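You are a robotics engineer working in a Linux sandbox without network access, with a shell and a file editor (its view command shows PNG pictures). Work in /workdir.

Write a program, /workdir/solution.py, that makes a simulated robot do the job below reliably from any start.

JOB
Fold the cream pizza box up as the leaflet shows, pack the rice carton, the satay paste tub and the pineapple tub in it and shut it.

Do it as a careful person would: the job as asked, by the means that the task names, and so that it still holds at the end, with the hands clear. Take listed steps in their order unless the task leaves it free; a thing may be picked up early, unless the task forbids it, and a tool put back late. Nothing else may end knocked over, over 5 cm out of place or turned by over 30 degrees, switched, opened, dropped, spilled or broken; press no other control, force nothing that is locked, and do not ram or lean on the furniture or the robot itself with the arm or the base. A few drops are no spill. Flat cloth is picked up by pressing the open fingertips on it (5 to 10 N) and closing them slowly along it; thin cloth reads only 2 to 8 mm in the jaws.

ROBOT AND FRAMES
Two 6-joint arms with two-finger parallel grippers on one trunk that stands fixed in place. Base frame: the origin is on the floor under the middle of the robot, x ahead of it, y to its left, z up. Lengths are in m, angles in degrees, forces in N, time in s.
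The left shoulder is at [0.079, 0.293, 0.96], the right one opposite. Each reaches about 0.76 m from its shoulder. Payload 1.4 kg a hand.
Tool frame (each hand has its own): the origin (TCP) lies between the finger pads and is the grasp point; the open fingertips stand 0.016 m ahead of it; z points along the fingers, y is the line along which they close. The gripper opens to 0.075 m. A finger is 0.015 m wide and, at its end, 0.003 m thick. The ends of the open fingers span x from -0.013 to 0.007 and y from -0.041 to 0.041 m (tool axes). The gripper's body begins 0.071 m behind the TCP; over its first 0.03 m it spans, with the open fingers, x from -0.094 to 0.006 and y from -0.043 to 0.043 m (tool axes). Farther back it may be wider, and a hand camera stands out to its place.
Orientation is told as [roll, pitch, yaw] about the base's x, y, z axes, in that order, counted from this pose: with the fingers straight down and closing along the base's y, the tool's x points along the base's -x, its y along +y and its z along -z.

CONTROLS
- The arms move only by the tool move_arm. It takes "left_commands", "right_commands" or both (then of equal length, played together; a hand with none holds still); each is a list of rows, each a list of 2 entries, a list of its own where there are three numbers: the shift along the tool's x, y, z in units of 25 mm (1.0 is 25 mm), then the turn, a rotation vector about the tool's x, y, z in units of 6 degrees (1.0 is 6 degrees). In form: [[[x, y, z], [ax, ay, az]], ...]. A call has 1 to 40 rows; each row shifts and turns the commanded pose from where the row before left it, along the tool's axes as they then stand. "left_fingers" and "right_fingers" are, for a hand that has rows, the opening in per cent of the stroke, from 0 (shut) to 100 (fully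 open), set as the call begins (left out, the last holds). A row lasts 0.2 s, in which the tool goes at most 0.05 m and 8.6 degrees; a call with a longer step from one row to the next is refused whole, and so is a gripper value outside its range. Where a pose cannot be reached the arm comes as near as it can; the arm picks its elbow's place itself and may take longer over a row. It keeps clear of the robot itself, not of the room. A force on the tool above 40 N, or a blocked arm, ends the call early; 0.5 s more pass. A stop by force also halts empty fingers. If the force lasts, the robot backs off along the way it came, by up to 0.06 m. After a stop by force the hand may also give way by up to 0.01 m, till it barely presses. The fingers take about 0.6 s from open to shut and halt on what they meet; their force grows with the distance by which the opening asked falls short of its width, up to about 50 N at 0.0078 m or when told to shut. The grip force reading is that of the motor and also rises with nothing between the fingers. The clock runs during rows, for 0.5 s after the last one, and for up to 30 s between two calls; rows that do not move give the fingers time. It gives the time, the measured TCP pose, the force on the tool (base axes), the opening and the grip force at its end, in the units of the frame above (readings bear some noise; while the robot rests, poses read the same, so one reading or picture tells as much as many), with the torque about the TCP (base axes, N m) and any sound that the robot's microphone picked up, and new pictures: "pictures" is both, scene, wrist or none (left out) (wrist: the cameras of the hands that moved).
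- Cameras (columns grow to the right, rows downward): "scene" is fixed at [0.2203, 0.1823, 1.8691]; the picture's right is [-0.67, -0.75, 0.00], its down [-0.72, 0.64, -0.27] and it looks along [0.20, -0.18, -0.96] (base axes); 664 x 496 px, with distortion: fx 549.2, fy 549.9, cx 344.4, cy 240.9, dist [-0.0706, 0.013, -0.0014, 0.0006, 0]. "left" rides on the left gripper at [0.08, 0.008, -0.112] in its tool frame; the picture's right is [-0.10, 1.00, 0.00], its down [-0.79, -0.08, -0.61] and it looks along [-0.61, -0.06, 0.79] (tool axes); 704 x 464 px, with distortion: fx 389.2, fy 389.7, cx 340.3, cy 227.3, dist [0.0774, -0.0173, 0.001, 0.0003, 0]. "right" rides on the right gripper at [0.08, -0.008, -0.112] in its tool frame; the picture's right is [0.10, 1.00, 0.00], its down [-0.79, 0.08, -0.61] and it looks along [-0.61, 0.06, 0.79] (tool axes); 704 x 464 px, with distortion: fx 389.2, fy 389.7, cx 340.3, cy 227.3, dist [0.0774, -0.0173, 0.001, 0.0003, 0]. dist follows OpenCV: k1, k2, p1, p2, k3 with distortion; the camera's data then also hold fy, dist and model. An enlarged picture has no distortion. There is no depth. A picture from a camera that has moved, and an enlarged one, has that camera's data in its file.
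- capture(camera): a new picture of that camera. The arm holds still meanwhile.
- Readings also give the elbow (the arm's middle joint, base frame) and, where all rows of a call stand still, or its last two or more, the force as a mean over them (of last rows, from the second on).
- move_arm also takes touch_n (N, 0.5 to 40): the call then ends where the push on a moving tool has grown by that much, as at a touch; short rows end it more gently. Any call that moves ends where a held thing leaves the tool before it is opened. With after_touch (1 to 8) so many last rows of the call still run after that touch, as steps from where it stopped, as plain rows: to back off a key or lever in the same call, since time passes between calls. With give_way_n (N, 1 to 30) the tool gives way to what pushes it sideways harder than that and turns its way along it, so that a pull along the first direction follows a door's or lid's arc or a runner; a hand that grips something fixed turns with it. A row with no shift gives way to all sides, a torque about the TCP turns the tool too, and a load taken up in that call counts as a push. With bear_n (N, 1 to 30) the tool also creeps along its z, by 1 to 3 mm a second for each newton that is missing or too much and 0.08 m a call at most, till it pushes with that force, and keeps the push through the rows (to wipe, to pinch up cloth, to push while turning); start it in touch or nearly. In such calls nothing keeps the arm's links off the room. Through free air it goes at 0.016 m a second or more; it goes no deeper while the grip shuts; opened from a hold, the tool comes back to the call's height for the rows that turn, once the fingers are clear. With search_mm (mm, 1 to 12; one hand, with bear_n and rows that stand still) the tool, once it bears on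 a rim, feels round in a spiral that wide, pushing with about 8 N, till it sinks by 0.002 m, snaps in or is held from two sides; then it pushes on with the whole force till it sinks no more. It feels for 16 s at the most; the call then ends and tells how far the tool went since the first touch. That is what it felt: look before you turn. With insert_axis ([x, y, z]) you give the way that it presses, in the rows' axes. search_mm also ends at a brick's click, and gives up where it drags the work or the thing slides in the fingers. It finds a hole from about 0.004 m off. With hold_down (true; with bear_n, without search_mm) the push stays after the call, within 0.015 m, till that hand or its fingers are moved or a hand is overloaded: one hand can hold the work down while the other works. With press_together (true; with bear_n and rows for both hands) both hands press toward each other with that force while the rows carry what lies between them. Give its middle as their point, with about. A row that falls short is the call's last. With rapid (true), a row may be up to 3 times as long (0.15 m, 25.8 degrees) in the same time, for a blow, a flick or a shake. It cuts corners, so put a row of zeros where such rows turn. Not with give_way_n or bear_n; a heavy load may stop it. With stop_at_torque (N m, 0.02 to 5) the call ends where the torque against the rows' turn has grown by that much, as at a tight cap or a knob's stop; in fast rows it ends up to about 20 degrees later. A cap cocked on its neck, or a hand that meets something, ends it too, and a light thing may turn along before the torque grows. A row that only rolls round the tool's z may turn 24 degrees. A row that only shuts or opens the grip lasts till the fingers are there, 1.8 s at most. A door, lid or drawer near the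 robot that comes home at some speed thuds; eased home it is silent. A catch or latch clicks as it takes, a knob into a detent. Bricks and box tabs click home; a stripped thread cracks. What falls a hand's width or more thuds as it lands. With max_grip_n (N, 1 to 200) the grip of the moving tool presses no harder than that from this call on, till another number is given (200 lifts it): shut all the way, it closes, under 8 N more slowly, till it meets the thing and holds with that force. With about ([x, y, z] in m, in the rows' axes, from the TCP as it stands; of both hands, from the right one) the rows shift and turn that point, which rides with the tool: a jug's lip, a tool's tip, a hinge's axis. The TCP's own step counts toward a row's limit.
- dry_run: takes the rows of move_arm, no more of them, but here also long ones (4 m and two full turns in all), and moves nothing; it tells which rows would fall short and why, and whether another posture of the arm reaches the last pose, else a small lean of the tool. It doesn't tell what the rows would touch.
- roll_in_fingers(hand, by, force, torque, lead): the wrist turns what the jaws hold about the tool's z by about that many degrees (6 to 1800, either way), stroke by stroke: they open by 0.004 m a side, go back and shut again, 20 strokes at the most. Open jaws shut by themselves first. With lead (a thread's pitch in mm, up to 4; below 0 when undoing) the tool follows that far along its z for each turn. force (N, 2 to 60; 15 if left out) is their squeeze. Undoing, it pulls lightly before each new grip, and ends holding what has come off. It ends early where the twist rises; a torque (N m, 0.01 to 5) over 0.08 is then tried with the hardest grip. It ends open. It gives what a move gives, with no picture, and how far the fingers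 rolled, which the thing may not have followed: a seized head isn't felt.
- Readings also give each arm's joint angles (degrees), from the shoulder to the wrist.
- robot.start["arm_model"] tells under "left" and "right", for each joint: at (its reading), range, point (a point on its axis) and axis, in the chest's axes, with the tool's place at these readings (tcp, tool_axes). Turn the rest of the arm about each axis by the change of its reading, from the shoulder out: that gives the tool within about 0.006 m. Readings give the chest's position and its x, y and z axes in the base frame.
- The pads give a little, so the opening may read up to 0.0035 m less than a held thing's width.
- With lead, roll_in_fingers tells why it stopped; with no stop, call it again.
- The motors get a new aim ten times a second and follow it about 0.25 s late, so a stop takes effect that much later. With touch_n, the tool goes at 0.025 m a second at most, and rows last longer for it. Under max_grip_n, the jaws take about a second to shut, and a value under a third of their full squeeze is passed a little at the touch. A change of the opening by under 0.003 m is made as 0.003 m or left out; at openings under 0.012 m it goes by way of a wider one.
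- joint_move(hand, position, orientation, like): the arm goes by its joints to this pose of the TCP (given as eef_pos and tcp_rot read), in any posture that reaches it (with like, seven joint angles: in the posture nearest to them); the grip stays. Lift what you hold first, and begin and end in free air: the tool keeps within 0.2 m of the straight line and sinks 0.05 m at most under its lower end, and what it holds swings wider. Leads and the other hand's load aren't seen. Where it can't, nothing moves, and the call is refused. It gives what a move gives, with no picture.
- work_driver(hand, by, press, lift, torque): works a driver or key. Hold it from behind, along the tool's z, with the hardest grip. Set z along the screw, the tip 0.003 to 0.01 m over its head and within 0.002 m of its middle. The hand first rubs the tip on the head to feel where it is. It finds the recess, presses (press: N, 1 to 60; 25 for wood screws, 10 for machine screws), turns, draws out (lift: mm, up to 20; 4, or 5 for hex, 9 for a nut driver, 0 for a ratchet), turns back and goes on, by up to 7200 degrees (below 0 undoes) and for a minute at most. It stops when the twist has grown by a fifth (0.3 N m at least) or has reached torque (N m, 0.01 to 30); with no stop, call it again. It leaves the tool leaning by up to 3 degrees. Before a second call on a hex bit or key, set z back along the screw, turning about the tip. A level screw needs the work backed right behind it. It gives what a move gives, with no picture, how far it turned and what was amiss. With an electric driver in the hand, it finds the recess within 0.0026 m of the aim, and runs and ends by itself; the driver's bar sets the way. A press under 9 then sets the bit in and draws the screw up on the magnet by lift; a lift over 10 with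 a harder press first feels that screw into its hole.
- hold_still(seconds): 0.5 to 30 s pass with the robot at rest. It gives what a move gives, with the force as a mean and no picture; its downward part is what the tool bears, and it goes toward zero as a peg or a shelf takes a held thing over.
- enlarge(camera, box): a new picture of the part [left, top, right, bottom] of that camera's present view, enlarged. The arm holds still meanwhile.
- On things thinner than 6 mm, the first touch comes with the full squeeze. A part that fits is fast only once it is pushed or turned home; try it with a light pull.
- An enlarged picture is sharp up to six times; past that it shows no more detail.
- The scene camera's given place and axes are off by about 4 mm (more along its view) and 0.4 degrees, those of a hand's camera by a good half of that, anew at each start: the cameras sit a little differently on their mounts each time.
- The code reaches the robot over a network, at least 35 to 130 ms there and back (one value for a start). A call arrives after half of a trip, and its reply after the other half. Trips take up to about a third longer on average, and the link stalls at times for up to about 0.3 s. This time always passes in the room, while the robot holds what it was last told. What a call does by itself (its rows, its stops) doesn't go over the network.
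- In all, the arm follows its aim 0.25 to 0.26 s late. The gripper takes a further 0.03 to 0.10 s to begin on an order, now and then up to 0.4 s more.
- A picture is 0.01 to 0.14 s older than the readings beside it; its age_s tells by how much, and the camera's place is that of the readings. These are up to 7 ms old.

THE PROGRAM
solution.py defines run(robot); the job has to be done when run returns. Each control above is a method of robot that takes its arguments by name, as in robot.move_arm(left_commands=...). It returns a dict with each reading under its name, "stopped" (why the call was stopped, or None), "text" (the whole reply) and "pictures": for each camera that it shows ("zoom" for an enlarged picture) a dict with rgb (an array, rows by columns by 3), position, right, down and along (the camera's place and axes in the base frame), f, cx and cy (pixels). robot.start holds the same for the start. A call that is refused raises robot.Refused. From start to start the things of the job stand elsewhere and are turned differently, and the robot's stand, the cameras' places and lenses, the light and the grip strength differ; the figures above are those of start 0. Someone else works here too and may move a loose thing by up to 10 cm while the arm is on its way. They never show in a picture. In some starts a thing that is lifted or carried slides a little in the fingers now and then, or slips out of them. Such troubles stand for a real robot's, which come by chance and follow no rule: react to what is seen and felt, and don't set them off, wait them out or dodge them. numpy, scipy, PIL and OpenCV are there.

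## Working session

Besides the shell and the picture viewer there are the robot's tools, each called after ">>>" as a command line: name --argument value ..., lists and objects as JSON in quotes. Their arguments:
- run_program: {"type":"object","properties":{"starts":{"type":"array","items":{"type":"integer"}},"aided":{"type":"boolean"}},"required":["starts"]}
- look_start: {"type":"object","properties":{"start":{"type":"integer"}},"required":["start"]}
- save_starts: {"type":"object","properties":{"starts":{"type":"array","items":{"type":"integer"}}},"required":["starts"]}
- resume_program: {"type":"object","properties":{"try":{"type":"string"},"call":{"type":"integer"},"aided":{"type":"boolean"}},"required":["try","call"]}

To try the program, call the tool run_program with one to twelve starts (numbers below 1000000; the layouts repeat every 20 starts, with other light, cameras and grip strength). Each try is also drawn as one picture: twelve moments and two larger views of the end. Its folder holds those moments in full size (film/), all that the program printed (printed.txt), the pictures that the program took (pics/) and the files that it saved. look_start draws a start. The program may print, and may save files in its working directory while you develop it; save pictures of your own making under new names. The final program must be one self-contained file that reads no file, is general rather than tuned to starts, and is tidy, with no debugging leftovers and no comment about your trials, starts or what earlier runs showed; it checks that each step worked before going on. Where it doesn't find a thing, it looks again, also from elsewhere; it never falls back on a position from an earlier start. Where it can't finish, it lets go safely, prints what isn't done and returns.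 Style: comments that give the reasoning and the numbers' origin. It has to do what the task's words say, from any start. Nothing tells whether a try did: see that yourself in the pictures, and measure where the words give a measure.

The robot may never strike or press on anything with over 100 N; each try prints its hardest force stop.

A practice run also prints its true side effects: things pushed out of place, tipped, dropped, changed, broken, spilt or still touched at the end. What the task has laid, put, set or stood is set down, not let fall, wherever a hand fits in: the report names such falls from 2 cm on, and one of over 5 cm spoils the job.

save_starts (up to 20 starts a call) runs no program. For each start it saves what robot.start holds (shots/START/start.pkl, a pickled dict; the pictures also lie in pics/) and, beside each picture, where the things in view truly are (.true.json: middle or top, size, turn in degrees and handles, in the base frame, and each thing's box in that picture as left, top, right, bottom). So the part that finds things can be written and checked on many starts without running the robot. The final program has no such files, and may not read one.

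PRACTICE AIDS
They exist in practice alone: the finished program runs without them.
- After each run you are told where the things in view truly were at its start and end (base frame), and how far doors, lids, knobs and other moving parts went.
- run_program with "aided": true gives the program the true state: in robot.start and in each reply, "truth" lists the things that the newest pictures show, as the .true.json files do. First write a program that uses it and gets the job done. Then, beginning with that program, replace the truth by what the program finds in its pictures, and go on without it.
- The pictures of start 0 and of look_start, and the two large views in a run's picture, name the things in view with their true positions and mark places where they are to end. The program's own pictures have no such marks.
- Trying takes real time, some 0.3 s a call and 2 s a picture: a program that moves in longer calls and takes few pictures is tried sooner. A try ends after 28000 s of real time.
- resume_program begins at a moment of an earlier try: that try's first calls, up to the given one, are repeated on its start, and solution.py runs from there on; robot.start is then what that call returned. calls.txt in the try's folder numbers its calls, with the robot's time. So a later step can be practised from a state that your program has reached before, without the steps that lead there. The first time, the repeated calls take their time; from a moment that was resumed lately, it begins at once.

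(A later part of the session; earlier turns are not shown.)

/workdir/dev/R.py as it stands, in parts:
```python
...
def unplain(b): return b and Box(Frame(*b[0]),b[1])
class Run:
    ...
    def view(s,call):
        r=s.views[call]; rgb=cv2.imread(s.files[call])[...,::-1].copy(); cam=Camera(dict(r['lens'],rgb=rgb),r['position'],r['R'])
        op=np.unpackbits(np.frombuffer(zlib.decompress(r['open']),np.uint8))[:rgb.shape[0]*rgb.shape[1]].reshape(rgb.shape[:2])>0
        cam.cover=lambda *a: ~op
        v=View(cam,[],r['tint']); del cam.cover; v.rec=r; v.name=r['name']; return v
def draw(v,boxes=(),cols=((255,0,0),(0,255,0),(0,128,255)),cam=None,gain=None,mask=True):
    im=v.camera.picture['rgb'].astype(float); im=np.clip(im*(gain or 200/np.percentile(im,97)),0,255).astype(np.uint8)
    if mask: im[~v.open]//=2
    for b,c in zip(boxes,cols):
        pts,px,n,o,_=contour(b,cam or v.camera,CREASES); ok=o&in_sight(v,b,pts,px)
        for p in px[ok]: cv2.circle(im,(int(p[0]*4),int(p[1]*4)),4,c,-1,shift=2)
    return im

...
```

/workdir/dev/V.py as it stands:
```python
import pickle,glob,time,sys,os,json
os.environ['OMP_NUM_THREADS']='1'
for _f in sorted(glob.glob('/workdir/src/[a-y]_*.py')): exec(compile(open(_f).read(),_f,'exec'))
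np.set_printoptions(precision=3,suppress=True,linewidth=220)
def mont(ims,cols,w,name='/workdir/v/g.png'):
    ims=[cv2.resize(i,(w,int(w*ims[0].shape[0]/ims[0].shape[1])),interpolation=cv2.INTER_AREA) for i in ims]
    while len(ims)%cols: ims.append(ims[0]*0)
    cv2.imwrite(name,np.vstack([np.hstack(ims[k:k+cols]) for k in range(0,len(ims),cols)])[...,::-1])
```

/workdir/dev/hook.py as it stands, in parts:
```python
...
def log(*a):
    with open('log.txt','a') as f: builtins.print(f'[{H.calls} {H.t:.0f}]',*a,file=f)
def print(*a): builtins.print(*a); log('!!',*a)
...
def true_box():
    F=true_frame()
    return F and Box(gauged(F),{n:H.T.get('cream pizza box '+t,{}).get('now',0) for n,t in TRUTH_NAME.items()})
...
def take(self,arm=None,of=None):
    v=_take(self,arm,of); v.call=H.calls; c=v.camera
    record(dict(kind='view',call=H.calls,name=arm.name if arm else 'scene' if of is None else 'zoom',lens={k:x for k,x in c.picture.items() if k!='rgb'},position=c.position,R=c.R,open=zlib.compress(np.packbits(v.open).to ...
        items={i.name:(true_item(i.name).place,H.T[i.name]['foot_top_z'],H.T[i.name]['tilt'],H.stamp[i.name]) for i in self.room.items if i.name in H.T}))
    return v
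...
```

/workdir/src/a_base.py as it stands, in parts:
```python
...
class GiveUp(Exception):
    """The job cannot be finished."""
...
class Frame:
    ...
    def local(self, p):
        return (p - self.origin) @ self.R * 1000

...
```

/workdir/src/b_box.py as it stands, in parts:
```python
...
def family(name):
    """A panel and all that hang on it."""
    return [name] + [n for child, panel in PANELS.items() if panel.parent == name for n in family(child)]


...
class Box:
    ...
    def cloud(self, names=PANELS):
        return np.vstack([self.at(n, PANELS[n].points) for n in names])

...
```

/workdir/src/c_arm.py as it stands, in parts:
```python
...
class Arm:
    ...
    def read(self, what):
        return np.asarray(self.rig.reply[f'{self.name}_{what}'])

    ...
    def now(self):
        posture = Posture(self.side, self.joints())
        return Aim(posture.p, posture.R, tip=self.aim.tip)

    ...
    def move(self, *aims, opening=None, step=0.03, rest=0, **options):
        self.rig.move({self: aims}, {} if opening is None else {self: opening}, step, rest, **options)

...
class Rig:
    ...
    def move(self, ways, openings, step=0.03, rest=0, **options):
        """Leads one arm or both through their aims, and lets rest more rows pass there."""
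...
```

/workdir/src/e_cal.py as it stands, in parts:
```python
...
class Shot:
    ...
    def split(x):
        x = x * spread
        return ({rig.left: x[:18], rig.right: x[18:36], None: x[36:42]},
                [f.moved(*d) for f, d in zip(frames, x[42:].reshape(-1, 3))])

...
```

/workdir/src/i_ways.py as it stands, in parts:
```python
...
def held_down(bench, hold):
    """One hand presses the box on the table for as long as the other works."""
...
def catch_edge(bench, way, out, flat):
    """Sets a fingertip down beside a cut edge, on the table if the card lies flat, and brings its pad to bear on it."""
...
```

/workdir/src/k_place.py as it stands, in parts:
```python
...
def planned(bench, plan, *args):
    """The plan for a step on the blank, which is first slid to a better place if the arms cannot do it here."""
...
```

```bash
cd /workdir; cat dev/R.py dev/mk dev/lg; dev/lg 065 380 | head -60; grep -n "def plan_front" -A32 dev/plan.py; grep -n "def .*front" -A28 dev/exe.py | head -70
```

```text
# offline access to recorded runs
exec(open('/workdir/dev/V.py').read()); exec(open('/workdir/dev/lay.py').read())
import zlib
def unplain(b): return b and Box(Frame(*b[0]),b[1])
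class Run:
    def __init__(s,name):
        s.dir=glob.glob(f'/workdir/runs/{name}*')[0]; s.name=s.dir.split('/')[-1]; s.recs=[]; f=open(s.dir+'/rec.pkl','rb')
        while True:
            try: s.recs.append(pickle.load(f))
            except EOFError: break
        s.views={r['call']:r for r in s.recs if r['kind']=='view'}; s.tracks=[r for r in s.recs if r['kind']=='track']
        s.files={}
        pics=sorted((p for p in glob.glob(s.dir+'/pics/*.png') if not os.path.basename(p).startswith('000')),key=lambda p:int(os.path.basename(p).split('_')[0]))
        for p,c in zip(pics[-len(s.views):],s.views): s.files[c]=p
    def view(s,call):
        r=s.views[call]; rgb=cv2.imread(s.files[call])[...,::-1].copy(); cam=Camera(dict(r['lens'],rgb=rgb),r['position'],r['R'])
        op=np.unpackbits(np.frombuffer(zlib.decompress(r['open']),np.uint8))[:rgb.shape[0]*rgb.shape[1]].reshape(rgb.shape[:2])>0
        cam.cover=lambda *a: ~op
        v=View(cam,[],r['tint']); del cam.cover; v.rec=r; v.name=r['name']; return v
def draw(v,boxes=(),cols=((255,0,0),(0,255,0),(0,128,255)),cam=None,gain=None,mask=True):
    im=v.camera.picture['rgb'].astype(float); im=np.clip(im*(gain or 200/np.percentile(im,97)),0,255).astype(np.uint8)
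    if mask: im[~v.open]//=2
    for b,c in zip(boxes,cols):
        pts,px,n,o,_=contour(b,cam or v.camera,CREASES); ok=o&in_sight(v,b,pts,px)
        for p in px[ok]: cv2.circle(im,(int(p[0]*4),int(p[1]*4)),4,c,-1,shift=2)
    return im

import io
class Un(pickle.Unpickler):
    def persistent_load(s,i): return globals()[i[1]] if i[0]=='c' else s.robot if i[0]=='robot' else np.broadcast_to(np.uint8(0),i[1])
def state(run,call,robot=None):
    r=[x for x in run.recs if x['kind']=='state' and x['call']==call][-1]; u=Un(io.BytesIO(zlib.decompress(r['data']))); u.robot=robot; return u.load()[0]
#!/usr/bin/env python3
# mk [cheat=1] [until=N] [from=NNN_startS:call] [plain=1]
import sys,glob,pickle,base64,py_compile
o=dict(a.split('=') for a in sys.argv[1:]); s=''.join(open(f).read() for f in sorted(glob.glob('/workdir/src/[a-y]_*.py')))
if not o.get('plain'):
    state=None
    if 'from' in o:
        d,c=o['from'].split(':'); d=glob.glob(f'/workdir/runs/{d}')[0]; f=open(d+'/rec.pkl','rb')
        while True:
            try: r=pickle.load(f)
            except EOFError: break
            if r['kind']=='state' and r['call']==int(c): state=base64.b64encode(r['data']).decode()
        assert state
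    s+=open('/workdir/dev/hook.py').read()+f"CHEAT={o.get('cheat',0)}\nUNTIL={o.get('until',99)}\nSTATE={state!r}\nFILM={1 if o.get('film')=='1' else o.get('film',0)!r}\n"
    if 'extra' in o: s+=open(o['extra']).read()
open('/workdir/solution.py','w').write(s); py_compile.compile('/workdir/solution.py',doraise=True); print(len(s.splitlines()),'lines')
#!/usr/bin/env python3
# lg RUN [from call] : compact log (only changed angles)
import sys,glob,re
for d in sorted(glob.glob(f'/workdir/runs/{sys.argv[1]}*')):
    print('=====',d.split('/')[-1]); last={}; line=''; c0=int(sys.argv[2]) if len(sys.argv)>2 else 0; c=0
    for l in open(d+'/log.txt'):
        l=l.rstrip(); m=re.match(r'\[(\d+) (\d+)\]\s*(.*)',l)
        if m: c=int(m.group(1))
        if not m:
            if c>=c0 and '^^' not in l and 'File' in l or 'Error' in l or 'GiveUp' in l or 'Setback' in l or 'NoWay' in l: print('   ',l.strip()[:150])
            continue
        b=re.sub(r'\s+',' ',m.group(3)).replace('[ ','[').replace(' ]',']')
        t=re.match(r'true \[([^\]]*)\](.*?)(\| .*)?$',b)
        if t:
            p=[float(x) for x in t.group(1).split()]; now={k:int(v) for k,v in re.findall(r'(s[-+]|fe[-+]|be[-+]|w[-+]|fl|[FTIBL])(-?\d+)',t.group(2))}
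            b=f'-> {p[0]*1000:.0f},{p[1]*1000:.0f},{p[2]:.0f}'+(f',{p[3]:.0f}' if p[3] else '')+' '+' '.join(f'{k}{now.get(k,0)}' for k in {**last,**now} if abs(now.get(k,0)-last.get(k,0))>=3)+' '+re.sub(r' cpu.*','',t.group(3) or '')
            last={k:(now.get(k,0) if abs(now.get(k,0)-last.get(k,0))>=3 else last.get(k,0)) for k in {**last,**now}}
            if c>=c0: print(' ',b.strip(),end='')
        elif c>=c0 and not b.startswith('STAGE'): print(f'\n[{c} {m.group(2)}]',re.sub(r' mem \d+$','',b).replace('hand out of reach, approached as far as the arm can','short').replace('; the commanded pose is now the measured one','')[:200],end='')
    print()
===== 065_start0
  -> 414,159,-8 be-89
[402 597] lift_front  -> 413,159,-8
[425 640] lift_front  -> 413,159,-8
[448 679] lift_front  -> 412,159,-7
[469 719] lift_front  -> 412,159,-7
[492 764] Traceback (most recent call last):    File "solution.py", line 2523, in run
    File "solution.py", line 2366, in fold_tray
    File "solution.py", line 2345, in bend_to
    File "solution.py", line 2341, in insist
    raise GiveUp(what)
    <run_path>.GiveUp: folding the front

[492 764] END real 799 cpu 54 mem 348 true [0.412 0.159 -7.129 0.] s-82 fe-88 be-89 s+75 fe+87 be+92
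===== 065_start5

120:def plan_front_lift(F,st,top):
121-    a0=st.get('front',0); angs=[a0,a0+3,a0+6]+list(np.arange(a0+11,top,7.))+[top]; pairs=[]; deep=min(14,95*sind(max(a0,0)))
122-    g,R,sg=pads(F.ey,(6,12),(0,15,30,42)); gap=.06; xs=(-12,12); tip=np.c_[np.where(g[:,1]>0,.005,0),sg*gap/2,0*sg+.015]
123-    paths=[[F.P(x,-86.5-95*cosd(a),1+95*sind(a)-deep) for a in angs] for x in xs]
124-    f=A([rv(-F.ex,a)@(F.ey*np.interp(a,[25,60],[6,1.5])+UP*np.interp(a-a0,[0,10],[0,2.8])) for a in angs])
125-    R,tip,P,g,x=many(g,R,tip,paths,xs)
126-    for h in ('right','left'):
127-        W=Option(h,R,tip,P,f,gap,abs(g[:,0]-12)*.05+g[:,1]*.03,[raised(F,st,[k for k in PANELS if k not in fam('front')])]*len(angs),np.c_[g,x]); W.angles=angs
128-        pairs.append((W,front_holders(OTHER[h],F,st,14)))
129-    return pair(pairs)
130-def roll_path():
131-    return [(-165,50),(-140,72),(-112,84),(-88,86),(-74,82),(-62,72),(-55,65),(-61,62),(-58,53),(-57,44),(-57,34),(-58,24),(-59,18)]
132-def plan_roll(F,st):
133-    pairs=[]; g,R,sg=pads(F.ey,(0,),(0,)); gap=.035; xs=(-10,); tip=np.c_[np.where(g[:,1]>0,.005,0),-sg*gap/2,0*sg+.015]
134-    paths=[[F.P(x,y,z) for y,z in roll_path()] for x in xs]
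135-    f=A([F.R@A([0,y,z]) for y,z in [(0,0),(2,2),(3,1),(3,0),(5,-2),(4,-5),(3,-6),(0,-6),(0,-9),(0,-11),(0,-9),(0,-7),(0,-6)]])
136-    R,tip,P,g,x=many(g,R,tip,paths,xs)
137-    for h in ('right','left'):
138-        W=Option(h,R,tip,P,f,gap,abs(g[:,0])*.05+g[:,1]*.03+abs(x)*.01,[raised(F,st,['side-','side+','bear-','bear+'])]*len(f),np.c_[g,x],room=.006)
139-        pairs.append((W,front_holders(OTHER[h],F,st,14)))
140-    return pair(pairs)
141:def plan_front_lift(F,st,top):
142-    angs=[0,2,4,7,11,16,22]+list(np.arange(29,top,7.))+[top]; pairs=[]; gap=.07
143-    T=[posed({'front':a,'top':.47*min(a,14),'inner':.39*min(a,14)})['inner'] for a in angs]
144-    for s in (-1,):
145-        g,R,sg=pads(-s*F.ex,(8,13),(0,15,30,42)); tip=np.c_[np.where(g[:,1]>0,.005,0),sg*gap/2,0*sg+.015]
146-        P=A([F.P(*(Q@[s*76.5,-172,1]+t)) for Q,t in T]); f=A([-s*F.ex*5+F.R@A([0,sind(a),cosd(a)])*min(3.1,a*.25) for a in angs])
147-        for h in ('right','left'):
148-            W=Option(h,R,tip,P,f,gap,abs(g[:,0]-13)*.05+g[:,1]*.03,[raised(F,st,[k for k in PANELS if k not in fam('front')])]*len(angs),g); W.angles=angs; W.out=s*F.ex
149-            pairs.append((W,holders(OTHER[h],F,[(x,y,abs(y+30)*.03+abs(x)*.01) for x in (-35,0,35) for y in (-45,-25,-5,20)],20,np.vstack([raised(F,st),cloud(F,{**st,'front':top},fam('front'))]),leans=(0,15,30,45),side=s*F.ex*3)))
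150-    return pair(pairs)
151-
152-def plan_tuck(F,st,h,p,R,N=24):
153-    W=Option(h,R[None],T0,(p+R@T0)[None],(0,0,0),.012,A([0.]),[],margin=0)
154-    g,Rs=hands(F,(0,15,30,45),range(0,360,30),range(0,360,20)); xs=(-60,-40,40,55,68); n=len(g)
155-    P=np.repeat(A([F.P(x,-80,50) for x in xs]),n,0)[:,None]; lab=np.c_[np.repeat(xs,n),np.tile(g,(len(xs),1))]
156-    H=Option(OTHER[h],np.tile(Rs,(len(xs),1,1)),T0,P,-N*UP,0,lab[:,1]*.02+abs(lab[:,0])*.02+abs(cosd(lab[:,3])),[],lab)
157-    return pair([(W,H)])
71:def lift_front(b,F,st,top):
72-    W,w,H,o=plan_front_lift(F,st,top); h=W.h; way=W.way(w); press(b,H,o); b.tips(H.h,F)
73-    p,R,f,tip=way[0]; out=W.out; flat=st.get('front',0)<3
74-    travel(b,h,p+out*.007+UP*.03,R,80); b.move(h,(p+out*.007+UP*.008,R)); b.settle(h)
75-    b.move(h,[(p+out*.007,R),(p+out*.007,R,-UP*2*flat,tip)],step=.003); b.move(h,(p,R,f-UP*2*flat,tip),step=.004); b.tips(h,F)
76-    for i in range(1,len(way),2):
77-        b.move(h,way[i:i+2],step=.01); b.tips(h,F); shot(b,F,f'fl{top}_{i}',*FR,cams=(h,))
78-    b.r.hold_still(seconds=4)
79-    back=[(x[0],R,x[2]*.5,tip) for x,a in zip(way,W.angles) if a>top*.4][::-1]; p=back[-1][0]
80-    b.move(h,back+[(p+out*.02,R),(p+out*.02+UP*.04,R)],step=.02); shot(b,F,f'fl{top}rel',*FR,cams=(h,))
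81-    park(b,h); unpress(b,H.h); park(b,H.h); st.update({k:b.T[TRUE[k]]['now'] for k in FR})
82-def roll(b,F,st):
83-    W,w,H,o=plan_roll(F,st); h=W.h; way=W.way(w); press(b,H,o); b.tips(H.h,F); p,R,f,tip=way[0]
84-    travel(b,h,p-F.ey*.02,R,47); b.move(h,(p,R)); b.settle(h)
85-    def each(i,k): b.tips(h,F,f'{i} {k}'); shot(b,F,f'roll{i}',*FR,'side-','side+','fear-','fear+',cams=(h,))
86-    lead(b,h,[x+((0,0,0),) for x in way[1:]],n=2,each=each,fmax=18); p,R,f,tip=way[-1]
87-    b.trim[h]*=0; q=p+F.ey*(-82-F.inv(p)[1])/1000+UP*.003; bar=T0
88-    b.move(h,(q+F.ey*.006,R,-UP*8,tip),32,hold=3); b.tips(h,F); shot(b,F,'pinch0',*FR,cams=(h,))
89-    b.move(h,(q+F.ey*.006,R),hold=1); b.move(h,(q,R),0,hold=5); b.tips(h,F); shot(b,F,'pinch1',*FR,cams=(h,))
90-    for D,N in ((0,18),(0,13),(0,10),(0,7),(12,30),(14,18),(14,13),(14,10),(14,7),(14,4)):
91-        b.move(h,(q,R,-UP*D,bar),0,hold=5,step=.005,max_grip_n=N); b.tips(h,F); shot(b,F,f'relax{D}_{N}',*FR,cams=(h,))
92-    b.move(h,(q,R),40,hold=3); b.move(h,(q+UP*.07,R)); shot(b,F,f'pinchrel',*FR,'side-','side+','fear-','fear+',cams=(h,))
93-    park(b,h); unpress(b,H.h); park(b,H.h)
```

```bash
cd /workdir; cat > /tmp/m1.py <<'E'
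exec(open('/workdir/dev/R.py').read())
import sys
np.set_printoptions(precision=1,suppress=True,linewidth=200)
r=Run(sys.argv[1]); a,b=int(sys.argv[2]),int(sys.argv[3])
T=[t for t in r.tracks if t['call']<=a][-1]; B=unplain(T['truth']); F=B.frame
for m in r.recs:
    if m['kind']=='move' and a<=m['call']<=b:
        for n in m['poses']:
            d=m['arms'][n]; R=m['poses'][n][-1][1]
            print(m['call'],m['tag'].split('/',2)[-1][-30:],n[0],len(m['poses'][n]),'aim',F.local(d['aim']),'now',F.local(d['now']),'F',d['force']@F.R,'ft',d['ft']@F.R,'gap',round(float(d['gap'])*1000),'z',(R[:,2]@F.R*10).round(1),'x',(R[:,0]@F.R*10).round(1))
E
python3 /tmp/m1.py 065_start0 402 425; ls runs/065_start0 runs/065_start0/film | head -40; sed -n 400,425p runs/065_start0/calls.txt | cut -c1-200
```

```text
403 held_down/go/play l 16 aim [-35. -25.  33.] now [-32.1 -24.6  35.4] F [0. 0. 0.] ft [-1.4 -0.1 -0.2] gap 0 z [ 0.2 -5.  -8.7] x [-10.   -0.4   0. ]
406 held_down/play l 1 aim [-35. -25.  11.] now [-31.7 -23.1  13.4] F [0. 0. 0.] ft [1.1 0.1 0.4] gap 0 z [ 0.2 -5.  -8.7] x [-10.   -0.4   0. ]
407 held_down/settle/play l 1 aim [-35. -25.  11.] now [-34.3 -25.   10.5] F [0. 0. 0.] ft [-0.2  0.7  0.4] gap 0 z [ 0.1 -5.  -8.7] x [-10.   -0.3   0. ]
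408 held_down/settle/play l 1 aim [-35. -25.  11.] now [-35.4 -24.7   9.9] F [0. 0. 0.] ft [ 0.7 -0.3  0.1] gap 0 z [ 0.1 -4.9 -8.7] x [-10.   -0.4   0.1]
409 held_down/play l 6 aim [-35. -25.   3.] now [-35.7 -24.3   4.1] F [ 0.  0. -5.] ft [0.2 1.2 6.8] gap 0 z [ 0.1 -4.5 -8.9] x [-10.   -0.3   0.1]
410 held_down/play l 6 aim [-35. -25.   3.] now [-37.3 -22.6   1.3] F [ -3.  -0. -20.] ft [ 2.4 -0.5 21.2] gap 0 z [-1.  -3.2 -9.4] x [-9.9  0.   1.1]
411 catch_edge/go/play r 14 aim [ -85.5 -172.    31.1] now [ -85.  -171.4   35. ] F [0. 0. 0.] ft [1.1 1.4 0. ] gap 70 z [ 2.7  2.8 -9.2] x [ 1.3 -9.6 -2.5]
412 catch_edge/play r 1 aim [ -85.5 -172.     9.1] now [ -84.8 -171.6   12.8] F [0. 0. 0.] ft [ 0.9 -0.3  0.5] gap 70 z [ 2.7  2.8 -9.2] x [ 1.3 -9.6 -2.5]
413 catch_edge/settle/play r 1 aim [ -85.5 -172.     9.1] now [ -85.  -170.7   11. ] F [0. 0. 0.] ft [-0.3  0.8  0.6] gap 70 z [ 2.7  2.8 -9.2] x [ 1.4 -9.6 -2.5]
414 catch_edge/settle/play r 1 aim [ -85.5 -172.     9.1] now [ -86.1 -172.6    8.2] F [0. 0. 0.] ft [-0.4 -1.4  0.7] gap 70 z [ 2.7  2.7 -9.3] x [ 1.4 -9.6 -2.4]
415 catch_edge/play r 6 aim [ -85.5 -172.     1.1] now [ -86.8 -173.4    3.3] F [ 0.  0. -2.] ft [-0.6 -1.4  5.3] gap 70 z [ 2.6  2.6 -9.3] x [ 1.4 -9.6 -2.3]
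416 catch_edge/play r 11 aim [ -76.5 -172.     1.1] now [ -75.1 -172.6    3.3] F [ 5. -0. -2.] ft [-5.8 -2.7  5.4] gap 71 z [ 3.7  2.8 -8.9] x [ 1.4 -9.6 -2.4]
417 play r 40 aim [-76.5 -93.9  86.3] now [-39.6 -65.9 101.7] F [5.  3.1 0.5] ft [-0.5 -1.1 -0.1] gap 70 z [ 3.8  3.8 -8.4] x [ 1.5 -9.3 -3.5]
418 play r 9 aim [-76.5 -93.9  86.3] now [-39.6 -65.8 101.7] F [5.  3.1 0.5] ft [-0.6 -0.8  0.2] gap 70 z [ 3.8  3.8 -8.4] x [ 1.5 -9.3 -3.5]
419 ease_back/play r 14 aim [ -94.5 -151.8   96.1] now [ -92.8 -154.7   89.3] F [0. 0. 0.] ft [-0.1 -0.6 -0.4] gap 70 z [ 2.7  2.8 -9.2] x [ 1.4 -9.6 -2.4]
420 held_down/play l 9 aim [-35. -25.  33.] now [-37.9 -26.7  26.8] F [0. 0. 0.] ft [ 1.3  0.1 -2. ] gap 0 z [ 0.1 -4.9 -8.7] x [-10.   -0.4   0.1]
421 /views_of/glance/visit/go/play r 6 aim [  39.7 -189.4  129.6] now [  42.4 -189.1  132.8] F [0. 0. 0.] ft [2.2 2.4 1.2] gap 75 z [-1.   4.2 -9. ] x [-3.9 -8.5 -3.6]
423 /views_of/glance/visit/go/play l 4 aim [-65.7  93.  149.9] now [-64.2  92.1 145.7] F [0. 0. 0.] ft [-0.5 -1.  -1.2] gap 75 z [-1.  -4.  -9.1] x [-9.6 -1.9  1.9]
runs/065_start0:
calls.txt
film
film.png
log.txt
pics
printed.txt
rec.pkl
solution.py

runs/065_start0/film:
00_0s.png
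01_18s.png
02_74s.png
03_98s.png
04_123s.png
05_158s.png
06_240s.png
07_303s.png
08_380s.png
09_473s.png
10_667s.png
11_765s.png
400 597.2 s move_arm
401 597.3 s capture
402 597.5 s enlarge
403 602.1 s move_arm
404 602.3 s capture
405 602.5 s enlarge
406 603.4 s move_arm
407 604.2 s move_arm
408 605.0 s move_arm
409 606.9 s move_arm
410 608.7 s move_arm
411 612.1 s move_arm
412 613.0 s move_arm
413 613.8 s move_arm
414 614.7 s move_arm
415 616.5 s move_arm
416 619.4 s move_arm
417 628.0 s move_arm
418 630.5 s move_arm
419 633.9 s move_arm
420 636.3 s move_arm
421 638.3 s move_arm
422 638.5 s capture
423 640.1 s move_arm
424 640.3 s capture
425 640.5 s enlarge
```

```bash
cd /workdir; cat > /tmp/x1.py <<'E'

def snap(bench,arm,tag):
    bench.take(arm); bench.take(of=bench.box.cloud(family('front'))); B=true_box(); F=B.frame
    log('   .',tag,'aim',F.local(arm.aim.point).round(1),'now',F.local(arm.now().point).round(1),'ft',(arm.read('ft_force')@F.R).round(1),[round(B[n],1) for n in family('front')],F.place)
def lift_front(bench):
    way, hold, sprung = planned(bench, plan_front)
    out = -bench.box.frame.ex
    with held_down(bench, hold):
        catch_edge(bench, way, out, bench.box['front'] < 3)
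        snap(bench,way.arm,'caught')
        for k,aim in enumerate(way.aims[:7]):
            way.arm.move(aim, step=0.008); snap(bench,way.arm,k)
    raise GiveUp('x')
E
dev/mk cheat=1 from=065_start0:402 extra=/tmp/x1.py
```

```text
2543 lines
```

>>> resume_program --try "065_start0" --call 402 --aided true

```text
start 0: the program ran to its end; ended at 631 s after 38 calls; force stops 0; side effects: none; picture: runs/066_start0/film.png
truly, at the start (base frame, m): cream pizza box middle [0.525, 0.201, 0.742], turned 5.0 degrees; rice carton middle [0.539, -0.101, 0.764], turned -34.0 degrees; cream pizza box inside top [0.525, 0.203, 0.743], turned 5.0 degrees; satay paste tub middle [0.441, -0.244, 0.765], turned -34.0 degrees; pineapple tub middle [0.489, -0.174, 0.765], turned -34.0 degrees; cream pizza box left side middle [0.422, 0.191, 0.742], turned to -0.0 degrees (shut 90.0, open 0.0); cream pizza box left front ear middle [0.432, 0.08, 0.742], turned to 0.0 degrees (shut 90.0, open 0.0); cream pizza box left back ear middle [0.412, 0.3, 0.742], turned to -0.0 degrees (shut 90.0, open 0.0); cream pizza box front wall middle [0.535, 0.092, 0.742], turned to -0.0 degrees (shut 90.0, open 0.0); cream pizza box back wall middle [0.515, 0.31, 0.742], turned to -0.0 degrees (shut 90.0, open 0.0); cream pizza box wall top middle [0.538, 0.066, 0.742], turned to 0.0 degrees (shut 90.0, open 0.0); cream pizza box left lid wing middle [0.411, 0.408, 0.741], turned to 0.0 degrees (shut 90.0, open 0.0); cream pizza box inner wall middle [0.54, 0.041, 0.742], turned to 0.0 degrees (shut 90.0, open 0.0); cream pizza box lid middle [0.506, 0.413, 0.741], turned to 0.0 degrees (shut 90.0, open 0.0); cream pizza box right side middle [0.629, 0.211, 0.742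], turned to -0.0 degrees (shut 90.0, open 0.0); cream pizza box right front ear middle [0.639, 0.099, 0.742], turned to 0.0 degrees (shut 90.0, open 0.0)
truly, at the end (base frame, m): cream pizza box middle [0.418, 0.156, 0.741], turned -8.0 degrees; rice carton middle [0.539, -0.101, 0.764], turned -34.0 degrees; cream pizza box inside top [0.418, 0.158, 0.743], turned -8.0 degrees; satay paste tub middle [0.441, -0.244, 0.765], turned -34.0 degrees; pineapple tub middle [0.489, -0.174, 0.765], turned -34.0 degrees; cream pizza box left side middle [0.334, 0.167, 0.764], turned to 81.9 degrees (shut 90.0, open 0.0); cream pizza box left front ear middle [0.351, 0.08, 0.768], turned to 87.8 degrees (shut 90.0, open 0.0); cream pizza box wall top middle [0.4, 0.022, 0.742], turned to 0.0 degrees (shut 90.0, open 0.0); cream pizza box inner wall middle [0.397, -0.003, 0.742], turned to -0.1 degrees (shut 90.0, open 0.0); cream pizza box front wall middle [0.404, 0.048, 0.742], turned to 0.0 degrees (shut 90.0, open 0.0); cream pizza box left back ear middle [0.37, 0.247, 0.767], turned to 89.0 degrees (shut 90.0, open 0.0); cream pizza box right front ear middle [0.466, 0.064, 0.771], turned to 87.2 degrees (shut 90.0, open 0.0); cream pizza box right side middle [0.505, 0.145, 0.763], turned to 75.1 degrees (shut 90.0, open 0.0); cream pizza box back wall middle [0.433, 0.264, 0.742], turned to 1.1 degrees (shut 90.0, open 0.0); cream pizza box right back ear middle [0.491, 0.229, 0.77], turned to 92.0 degrees (shut 90.0, open 0.0); rice kit board middle [0.489, -0.174, 0.744], turned -34.0 degrees
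truly, parts that move: cream pizza box left side turns from 90 (shut) to 0 (open) degrees: -0 at the start, -0.1 to 145.1 on the way, 81.9 at the end; cream pizza box left front ear turns from 90 (shut) to 0 (open) degrees: 0 at the start, -24.9 to 150.2 on the way, 87.8 at the end; cream pizza box left back ear turns from 90 (shut) to 0 (open) degrees: -0 at the start, -24.9 to 152.3 on the way, 89 at the end; cream pizza box front wall turns from 90 (shut) to 0 (open) degrees: -0 at the start, -0 to 2.5 on the way, 0 at the end; cream pizza box back wall turns from 90 (shut) to 0 (open) degrees: -0 at the start, -0.1 to 16.9 on the way, 1.1 at the end; cream pizza box wall top turns from 90 (shut) to 0 (open) degrees: 0 at the start, 0 to 0.2 on the way, 0 at the end; cream pizza box left lid wing turns from 90 (shut) to 0 (open) degrees: 0 at the start, 0 to 1.5 on the way, 1.2 at the end; cream pizza box inner wall turns from 90 (shut) to 0 (open) degrees: 0 at the start, -0.1 to 0 on the way, -0.1 at the end
```

```bash
cd /workdir; grep -v mem runs/066_start0/log.txt | head -14 | cut -c1-220; cat > /tmp/m2.py <<'E'
exec(open('/workdir/dev/R.py').read())
r=Run('066'); cs=[c for c in r.views if r.views[c]['name']=='right']
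ims=[]
for c in cs[:6]:
    v=r.view(c); im=draw(v,mask=False); ims.append(im[150:464,330:704] if 0 else im)
mont(ims[:4],2,700)
E
python3 /tmp/m2.py
```

```text
[402 597] STAGE fold_tray
[418 620]    . caught aim [ -76.4 -171.5    1.1] now [ -74.9 -173.     3.5] ft [-5.2 -0.6  4.3] [0.1, 0.2, 0.0] [ 0.413  0.159 -7.825  0.   ]
[421 621]    . 0 aim [ -76.4 -171.5    1.1] now [ -74.6 -172.2    4.4] ft [-4.3  1.7  2.2] [0.1, 0.2, 0.0] [ 0.413  0.159 -7.825  0.   ]
[424 622]    . 1 aim [ -76.4 -171.4    5.2] now [ -74.1 -174.     4.3] ft [-5.3 -1.4 -0.1] [0.1, 0.2, 0.0] [ 0.413  0.159 -7.825  0.   ]
[427 623]    . 2 aim [ -76.4 -171.1    9.3] now [ -73.9 -173.6    6.1] ft [-4.3 -2.4 -0.3] [0.1, 0.2, 0.0] [ 0.413  0.159 -7.825  0.   ]
[430 624]    . 3 aim [ -76.4 -170.2   15.4] now [ -48.3 -158.3   24. ] ft [ 0.6  1.4 -0.4] [0.0, 0.0, -0.1] [ 0.413  0.159 -7.825  0.   ]
[433 626]    . 4 aim [ -76.4 -168.4   23.4] now [ -40.3 -153.    34.9] ft [-0.1 -1.5 -0.1] [0.0, 0.0, -0.1] [ 0.413  0.159 -7.825  0.   ]
[436 627]    . 5 aim [ -76.4 -165.4   32. ] now [ -38.5 -146.8   45.5] ft [ 1.   1.3 -1.4] [0.0, 0.0, -0.1] [ 0.413  0.159 -7.825  0.   ]
[439 629]    . 6 aim [ -76.4 -161.8   40.2] now [ -37.8 -141.9   53.8] ft [ 0.2 -1.6 -0.7] [0.0, 0.0, -0.1] [ 0.413  0.159 -7.825  0.   ]
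[440 631] Traceback (most recent call last):
  File "solution.py", line 2523, in run
    save(bench); log('STAGE',STAGES[H.stage].__name__); STAGES[H.stage](bench)
                                                        ~~~~~~~~~~~~~~~^^^^^^^
  File "solution.py", line 2366, in fold_tray
```

View /workdir/v/g.png

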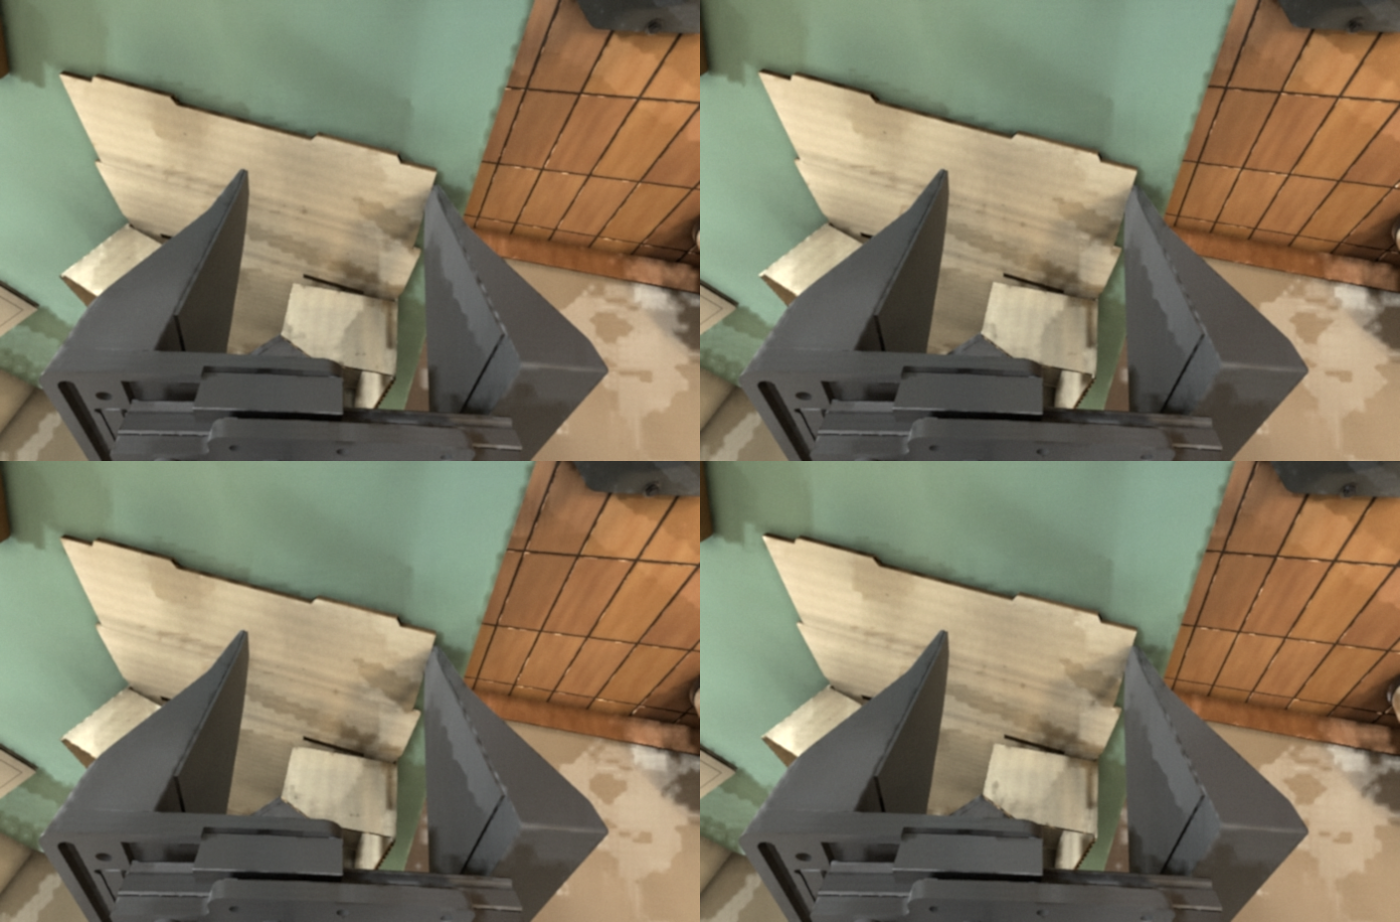

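```bash
cd /workdir; ls runs | tail -30 | tr '\n' ' '; grep -l "fl80" runs/*/printed.txt | head
```

```text
044_start14 045_start14 046_start14 047_start14 048_start14 049_start14 050_start14 051_start14 052_start14 053_start14 054_start14 055_start14 056_start14 057_start14 058_start14 059_start13 059_start4 059_start6 060_start0 060_start14 060_start2 060_start5 061_start5 062_start14 062_start5 063_start13 064_start13 065_start0 065_start5 066_start0 
```

```bash
cd /workdir; for n in 044 045 046 047 048 049 050; do echo == $n; grep -i -A7 "fl8\|fl7\|fl9" runs/${n}_start14/printed.txt | head -0; grep -c . runs/${n}_start14/printed.txt; done; grep -B6 -A12 "fl86_1 \|fl80_1 " runs/04[49]_start14/printed.txt | cut -c1-230 | head -50
```

```text
== 044
15
== 045
0
== 046
15
== 047
0
== 048
0
== 049
0
== 050
0
```

```bash
cd /workdir; ls runs/044_start14; cat runs/044_start14/log.txt 2>/dev/null | cut -c1-200 | head -50; cat runs/044_start14/printed.txt | cut -c1-200 | head
```

```text
calls.txt
data.pkl
film
film.png
log.txt
pics
printed.txt
rfl80_1.pkl
rfl80_1.png
rfl80_11.pkl
rfl80_11.png
rfl80_13.pkl
rfl80_13.png
rfl80_15.pkl
rfl80_15.png
rfl80_3.pkl
rfl80_3.png
rfl80_5.pkl
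rfl80_5.png
rfl80_7.pkl
rfl80_7.png
rfl80_9.pkl
rfl80_9.png
rfl80rel.pkl
rfl80rel.png
rroll0.pkl
rroll0.png
rroll1.pkl
rroll1.png
rroll2.pkl
rroll2.png
rroll3.pkl
rroll3.png
rroll4.pkl
rroll4.png
rroll5.pkl
rroll5.png
rroll6.pkl
rroll6.png
rroll7.pkl
rroll7.png
rroll8.pkl
rroll8.png
rroll9.pkl
rroll9.png
solution.py
  ##  {'fear-': 91.2, 'bear-': 91.9, 'bear+': 93.0, 'wing-': 1.1} unseen ['front', 'side-', 'side+', 'fear+'] [0.385, 0.034, 0.741] -3.0
PLAN right [13. 15.  0. -1.] cost 2.1 m 38 off 55 | hold left [  0. -25.  30.  90. 150.] cost 3.7 m 51 off 98 | apart 23
 l t 493.8 [ -4.6 -21.8   0.3]  F [ 3.  1. 21.]
 r t 507.5 [ -16.2 -167.    15.6] [ -75.4 -167.4    1.9] F [-6. -1.  2.]
 r t 508.8 [ -15.7 -167.    20. ] [ -74.9 -167.3    6.2] F [-5. -1. -1.]
  ## fl80_1 t 508.8 front=2.4 top=0.0 inner=-0.0 box [0. 0. 1.] -3.0 0
 r t 510.1 [ -14.8 -164.8   33.8] [ -74.3 -165.2   20.1] F [-5. -2. -1.]
  ## fl80_3 t 510.1 front=8.9 top=3.6 inner=2.7 box [0. 0. 1.] -3.0 0
 r t 511.5 [ -15.1 -158.5   49.8] [ -74.4 -159.1   36.3] F [-3. -1. -2.]
  ## fl80_5 t 511.5 front=16.9 top=7.0 inner=5.6 box [0. 0. 1.] -3.0 0
 r t 513.2 [ -14.  -149.2   67.4] [ -73.5 -149.3   53.8] F [-4. -0. -1.]
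  ## fl80_7 t 513.2 front=30.1 top=7.5 inner=6.1 box [0. 0. 1.] -3.0 0
 r t 514.8 [ -14.6 -132.2   83.1] [ -73.9 -132.4   69.6] F [-5. -4.  1.]
  ## fl80_9 t 514.8 front=44.7 top=7.8 inner=6.4 box [0. 0. 1.] -3.0 0
 r t 516.4 [ -13.9 -105.8   97.7] [ -73.1 -105.9   83.9] F [-6. -4.  1.]
  ## fl80_11 t 516.4 front=65.2 top=7.7 inner=6.4 box [0. 0. 1.] -3.0 0
 r t 518.0 [-13.5 -79.1 101.9] [-72.9 -79.3  88.2] F [-6. -2. -1.]
  ## fl80_13 t 518.0 front=84.1 top=7.4 inner=6.3 box [0. 0. 1.] -3.0 0
 r t 519.0 [-13.4 -76.  101.9] [-72.8 -76.4  88. ] F [-7. -3.  0.]
  ## fl80_15 t 519.0 front=86.6 top=6.9 inner=5.9 box [0. 0. 1.] -3.0 0
  ## fl80rel t 527.2 front=41.2 top=-0.1 inner=0.2 box [0. 0. 1.] -3.0 0
parked ('right',) 534.0
parked ('left',) 543.5
  ##  {'front': 41.2, 'side-': 83.8, 'side+': 75.8, 'fear-': 91.1, 'fear+': 83.2, 'bear-': 91.9, 'bear+': 92.9} unseen ['side-', 'side+', 'fear-', 'fear+'] [0.385, 0.034, 0.741] -3.0
PLAN right [0. 0. 0. 1. 0.] cost 1.0 m 30 off 33 | hold left [  0.  45.  15. 135. 180.] cost 1.8 m 66 off 42 | apart 19
 l t 555.2 [-0.7 45.7  3.4]  F [ 1.  1. 13.]
0 1 r t 563.4 [   2.  -167.2   75.4] [   2.  -131.8   76.1] F [ 0. -1.  1.]
  ## roll0 t 563.4 front=63.2 top=1.9 inner=1.5 side-=83.8 side+=75.8 fear-=91.1 fear+=83.2 box [0. 0. 1.] -3.0 0
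1 1 r t 565.5 [   1.5 -141.1   84.4] [   1.4 -105.7   84.9] F [ 1. -2. -1.]
  ## roll1 t 565.5 front=78.1 top=3.2 inner=2.6 side-=83.8 side+=75.8 fear-=91.1 fear+=86.0 box [0. 0. 1.] -3.0 0
2 0 r t 566.6 [   1.2 -123.2   85.4] [  1.2 -87.8  85.4] F [-1. -2.  2.]
  ## roll2 t 566.6 front=88.0 top=4.5 inner=3.7 side-=83.8 side+=75.8 fear-=91.1 fear+=89.0 box [0. 0. 1.] -3.0 0
3 0 r t 567.8 [  -0.  -106.    77.9] [  0.1 -70.8  78. ] F [-2. -4.  3.]
  ## roll3 t 567.8 front=92.2 top=14.3 inner=11.4 side-=83.4 side+=75.8 fear-=110.2 fear+=97.9 box [0. 0. 1.] -3.0 0
4 1 r t 569.6 [  0.  -95.8  66.2] [  0.2 -60.4  65.9] F [ 1. -3.  5.]
  ## roll4 t 569.6 front=92.6 top=38.8 inner=13.5 side-=83.3 side+=76.8 fear-=116.2 fear+=101.9 box [0. 0. 1.] -3.0 0
5 1 r t 571.7 [  0.2 -94.3  52.3] [  0.2 -58.9  51.7] F [-0. -2.  7.]
  ## roll5 t 571.7 front=91.7 top=66.2 inner=13.3 side-=84.0 side+=83.8 fear-=104.9 fear+=105.6 box [0. 0. 1.] -3.0 0
6 1 r t 573.7 [  0.1 -95.6  39.2] [ -0.  -60.2  38.7] F [ 0. -1.  9.]
  ## roll6 t 573.7 front=90.8 top=91.4 inner=16.5 side-=91.7 side+=91.3 fear-=100.0 fear+=96.4 box [0. 0. 1.] -3.0 0
7 1 r t 575.5 [  0.2 -95.5  38.1] [  0.2 -60.1  37.6] F [ 0. -1. 12.]
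  ## roll7 t 575.5 front=90.8 top=92.1 inner=17.4 side-=91.7 side+=91.1 fear-=99.1 fear+=96.2 box [0. 0. 1.] -3.0 0
8 1 r t 577.5 [ -0.8 -94.1   9.1] [ -0.8 -58.4   8.9] F [1. 2. 4.]
  ## roll8 t 577.5 front=90.6 top=98.4 inner=50.9 side-=91.7 side+=91.0 fear-=92.5 fear+=92.1 box [0. 0. 1.] -3.0 0
9 1 r t 579.4 [ -2.5 -93.3   1.4] [ -2.5 -57.7   1.3] F [1. 2. 6.]
  ## roll9 t 579.4 front=90.4 top=98.1 inner=52.1 side-=91.7 side+=90.9 fear-=91.6 fear+=90.3 box [0. 0. 1.] -3.0 0
   >> stopped in row 4 (right hand): the held thing left the tool; the commanded pose is now the measured one
STOP stopped in row 4 (right hand): the held thing left the tool; the commanded pose is now the measured one
Traceback (most recent call last):
  File "solution.py", line 637, in run
    F,s=look(b); roll(b,F,st); look(b)
                 ~~~~^^^^^^^^
  File "solution.py", line 630, in roll
    b.move(h,(q,R,-UP*4,tip),g,hold=3); b.tips(h,F); shot(b,F,f'pinch{k}',*FR,'side-','side+','fear-','fear+',cams=(h,))
```

```bash
cd /workdir; cat > /tmp/m2.py <<'E'
exec(open('/workdir/dev/R.py').read())
r=Run('066'); cs=[c for c in r.views if r.views[c]['name']=='right']
ims=[]
for c in cs[:5]:
    v=r.view(c); im=draw(v,mask=False); ims.append(cv2.resize(im[150:240,390:480],None,fx=5,fy=5,interpolation=cv2.INTER_CUBIC))
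im=cv2.imread('runs/044_start14/rfl80_1.png')[...,::-1]; print(im.shape); 
ims.append(cv2.resize(im[150:240,390:480],None,fx=5,fy=5,interpolation=cv2.INTER_CUBIC))
mont(ims,3,400)
E
python3 /tmp/m2.py; python3 /tmp/m1.py 065_start0 130 200 | grep catch_edge | grep -v "settle\|go/" | cut -c1-200
```

```text
(464, 704, 3)
135 catch_edge/play l 1 aim [133.6 -70.   11.8] now [134.9 -68.8  14.9] F [0. 0. 0.] ft [-0.5 -0.5 -0.1] gap 60 z [-0.9 -6.7 -7.4] x [-1.2  7.5 -6.6]
138 catch_edge/play l 4 aim [133.6 -70.    3.8] now [135.1 -70.3   6.4] F [0. 0. 0.] ft [ 0.3 -0.   0.3] gap 60 z [-0.9 -6.7 -7.4] x [-1.2  7.4 -6.6]
139 catch_edge/play l 16 aim [124.6 -70.    3.8] now [119.9 -70.9   6.5] F [-7. -0.  0.] ft [3.8 0.4 2.3] gap 60 z [-2.6 -6.6 -7.1] x [-2.9  7.5 -5.9]
```

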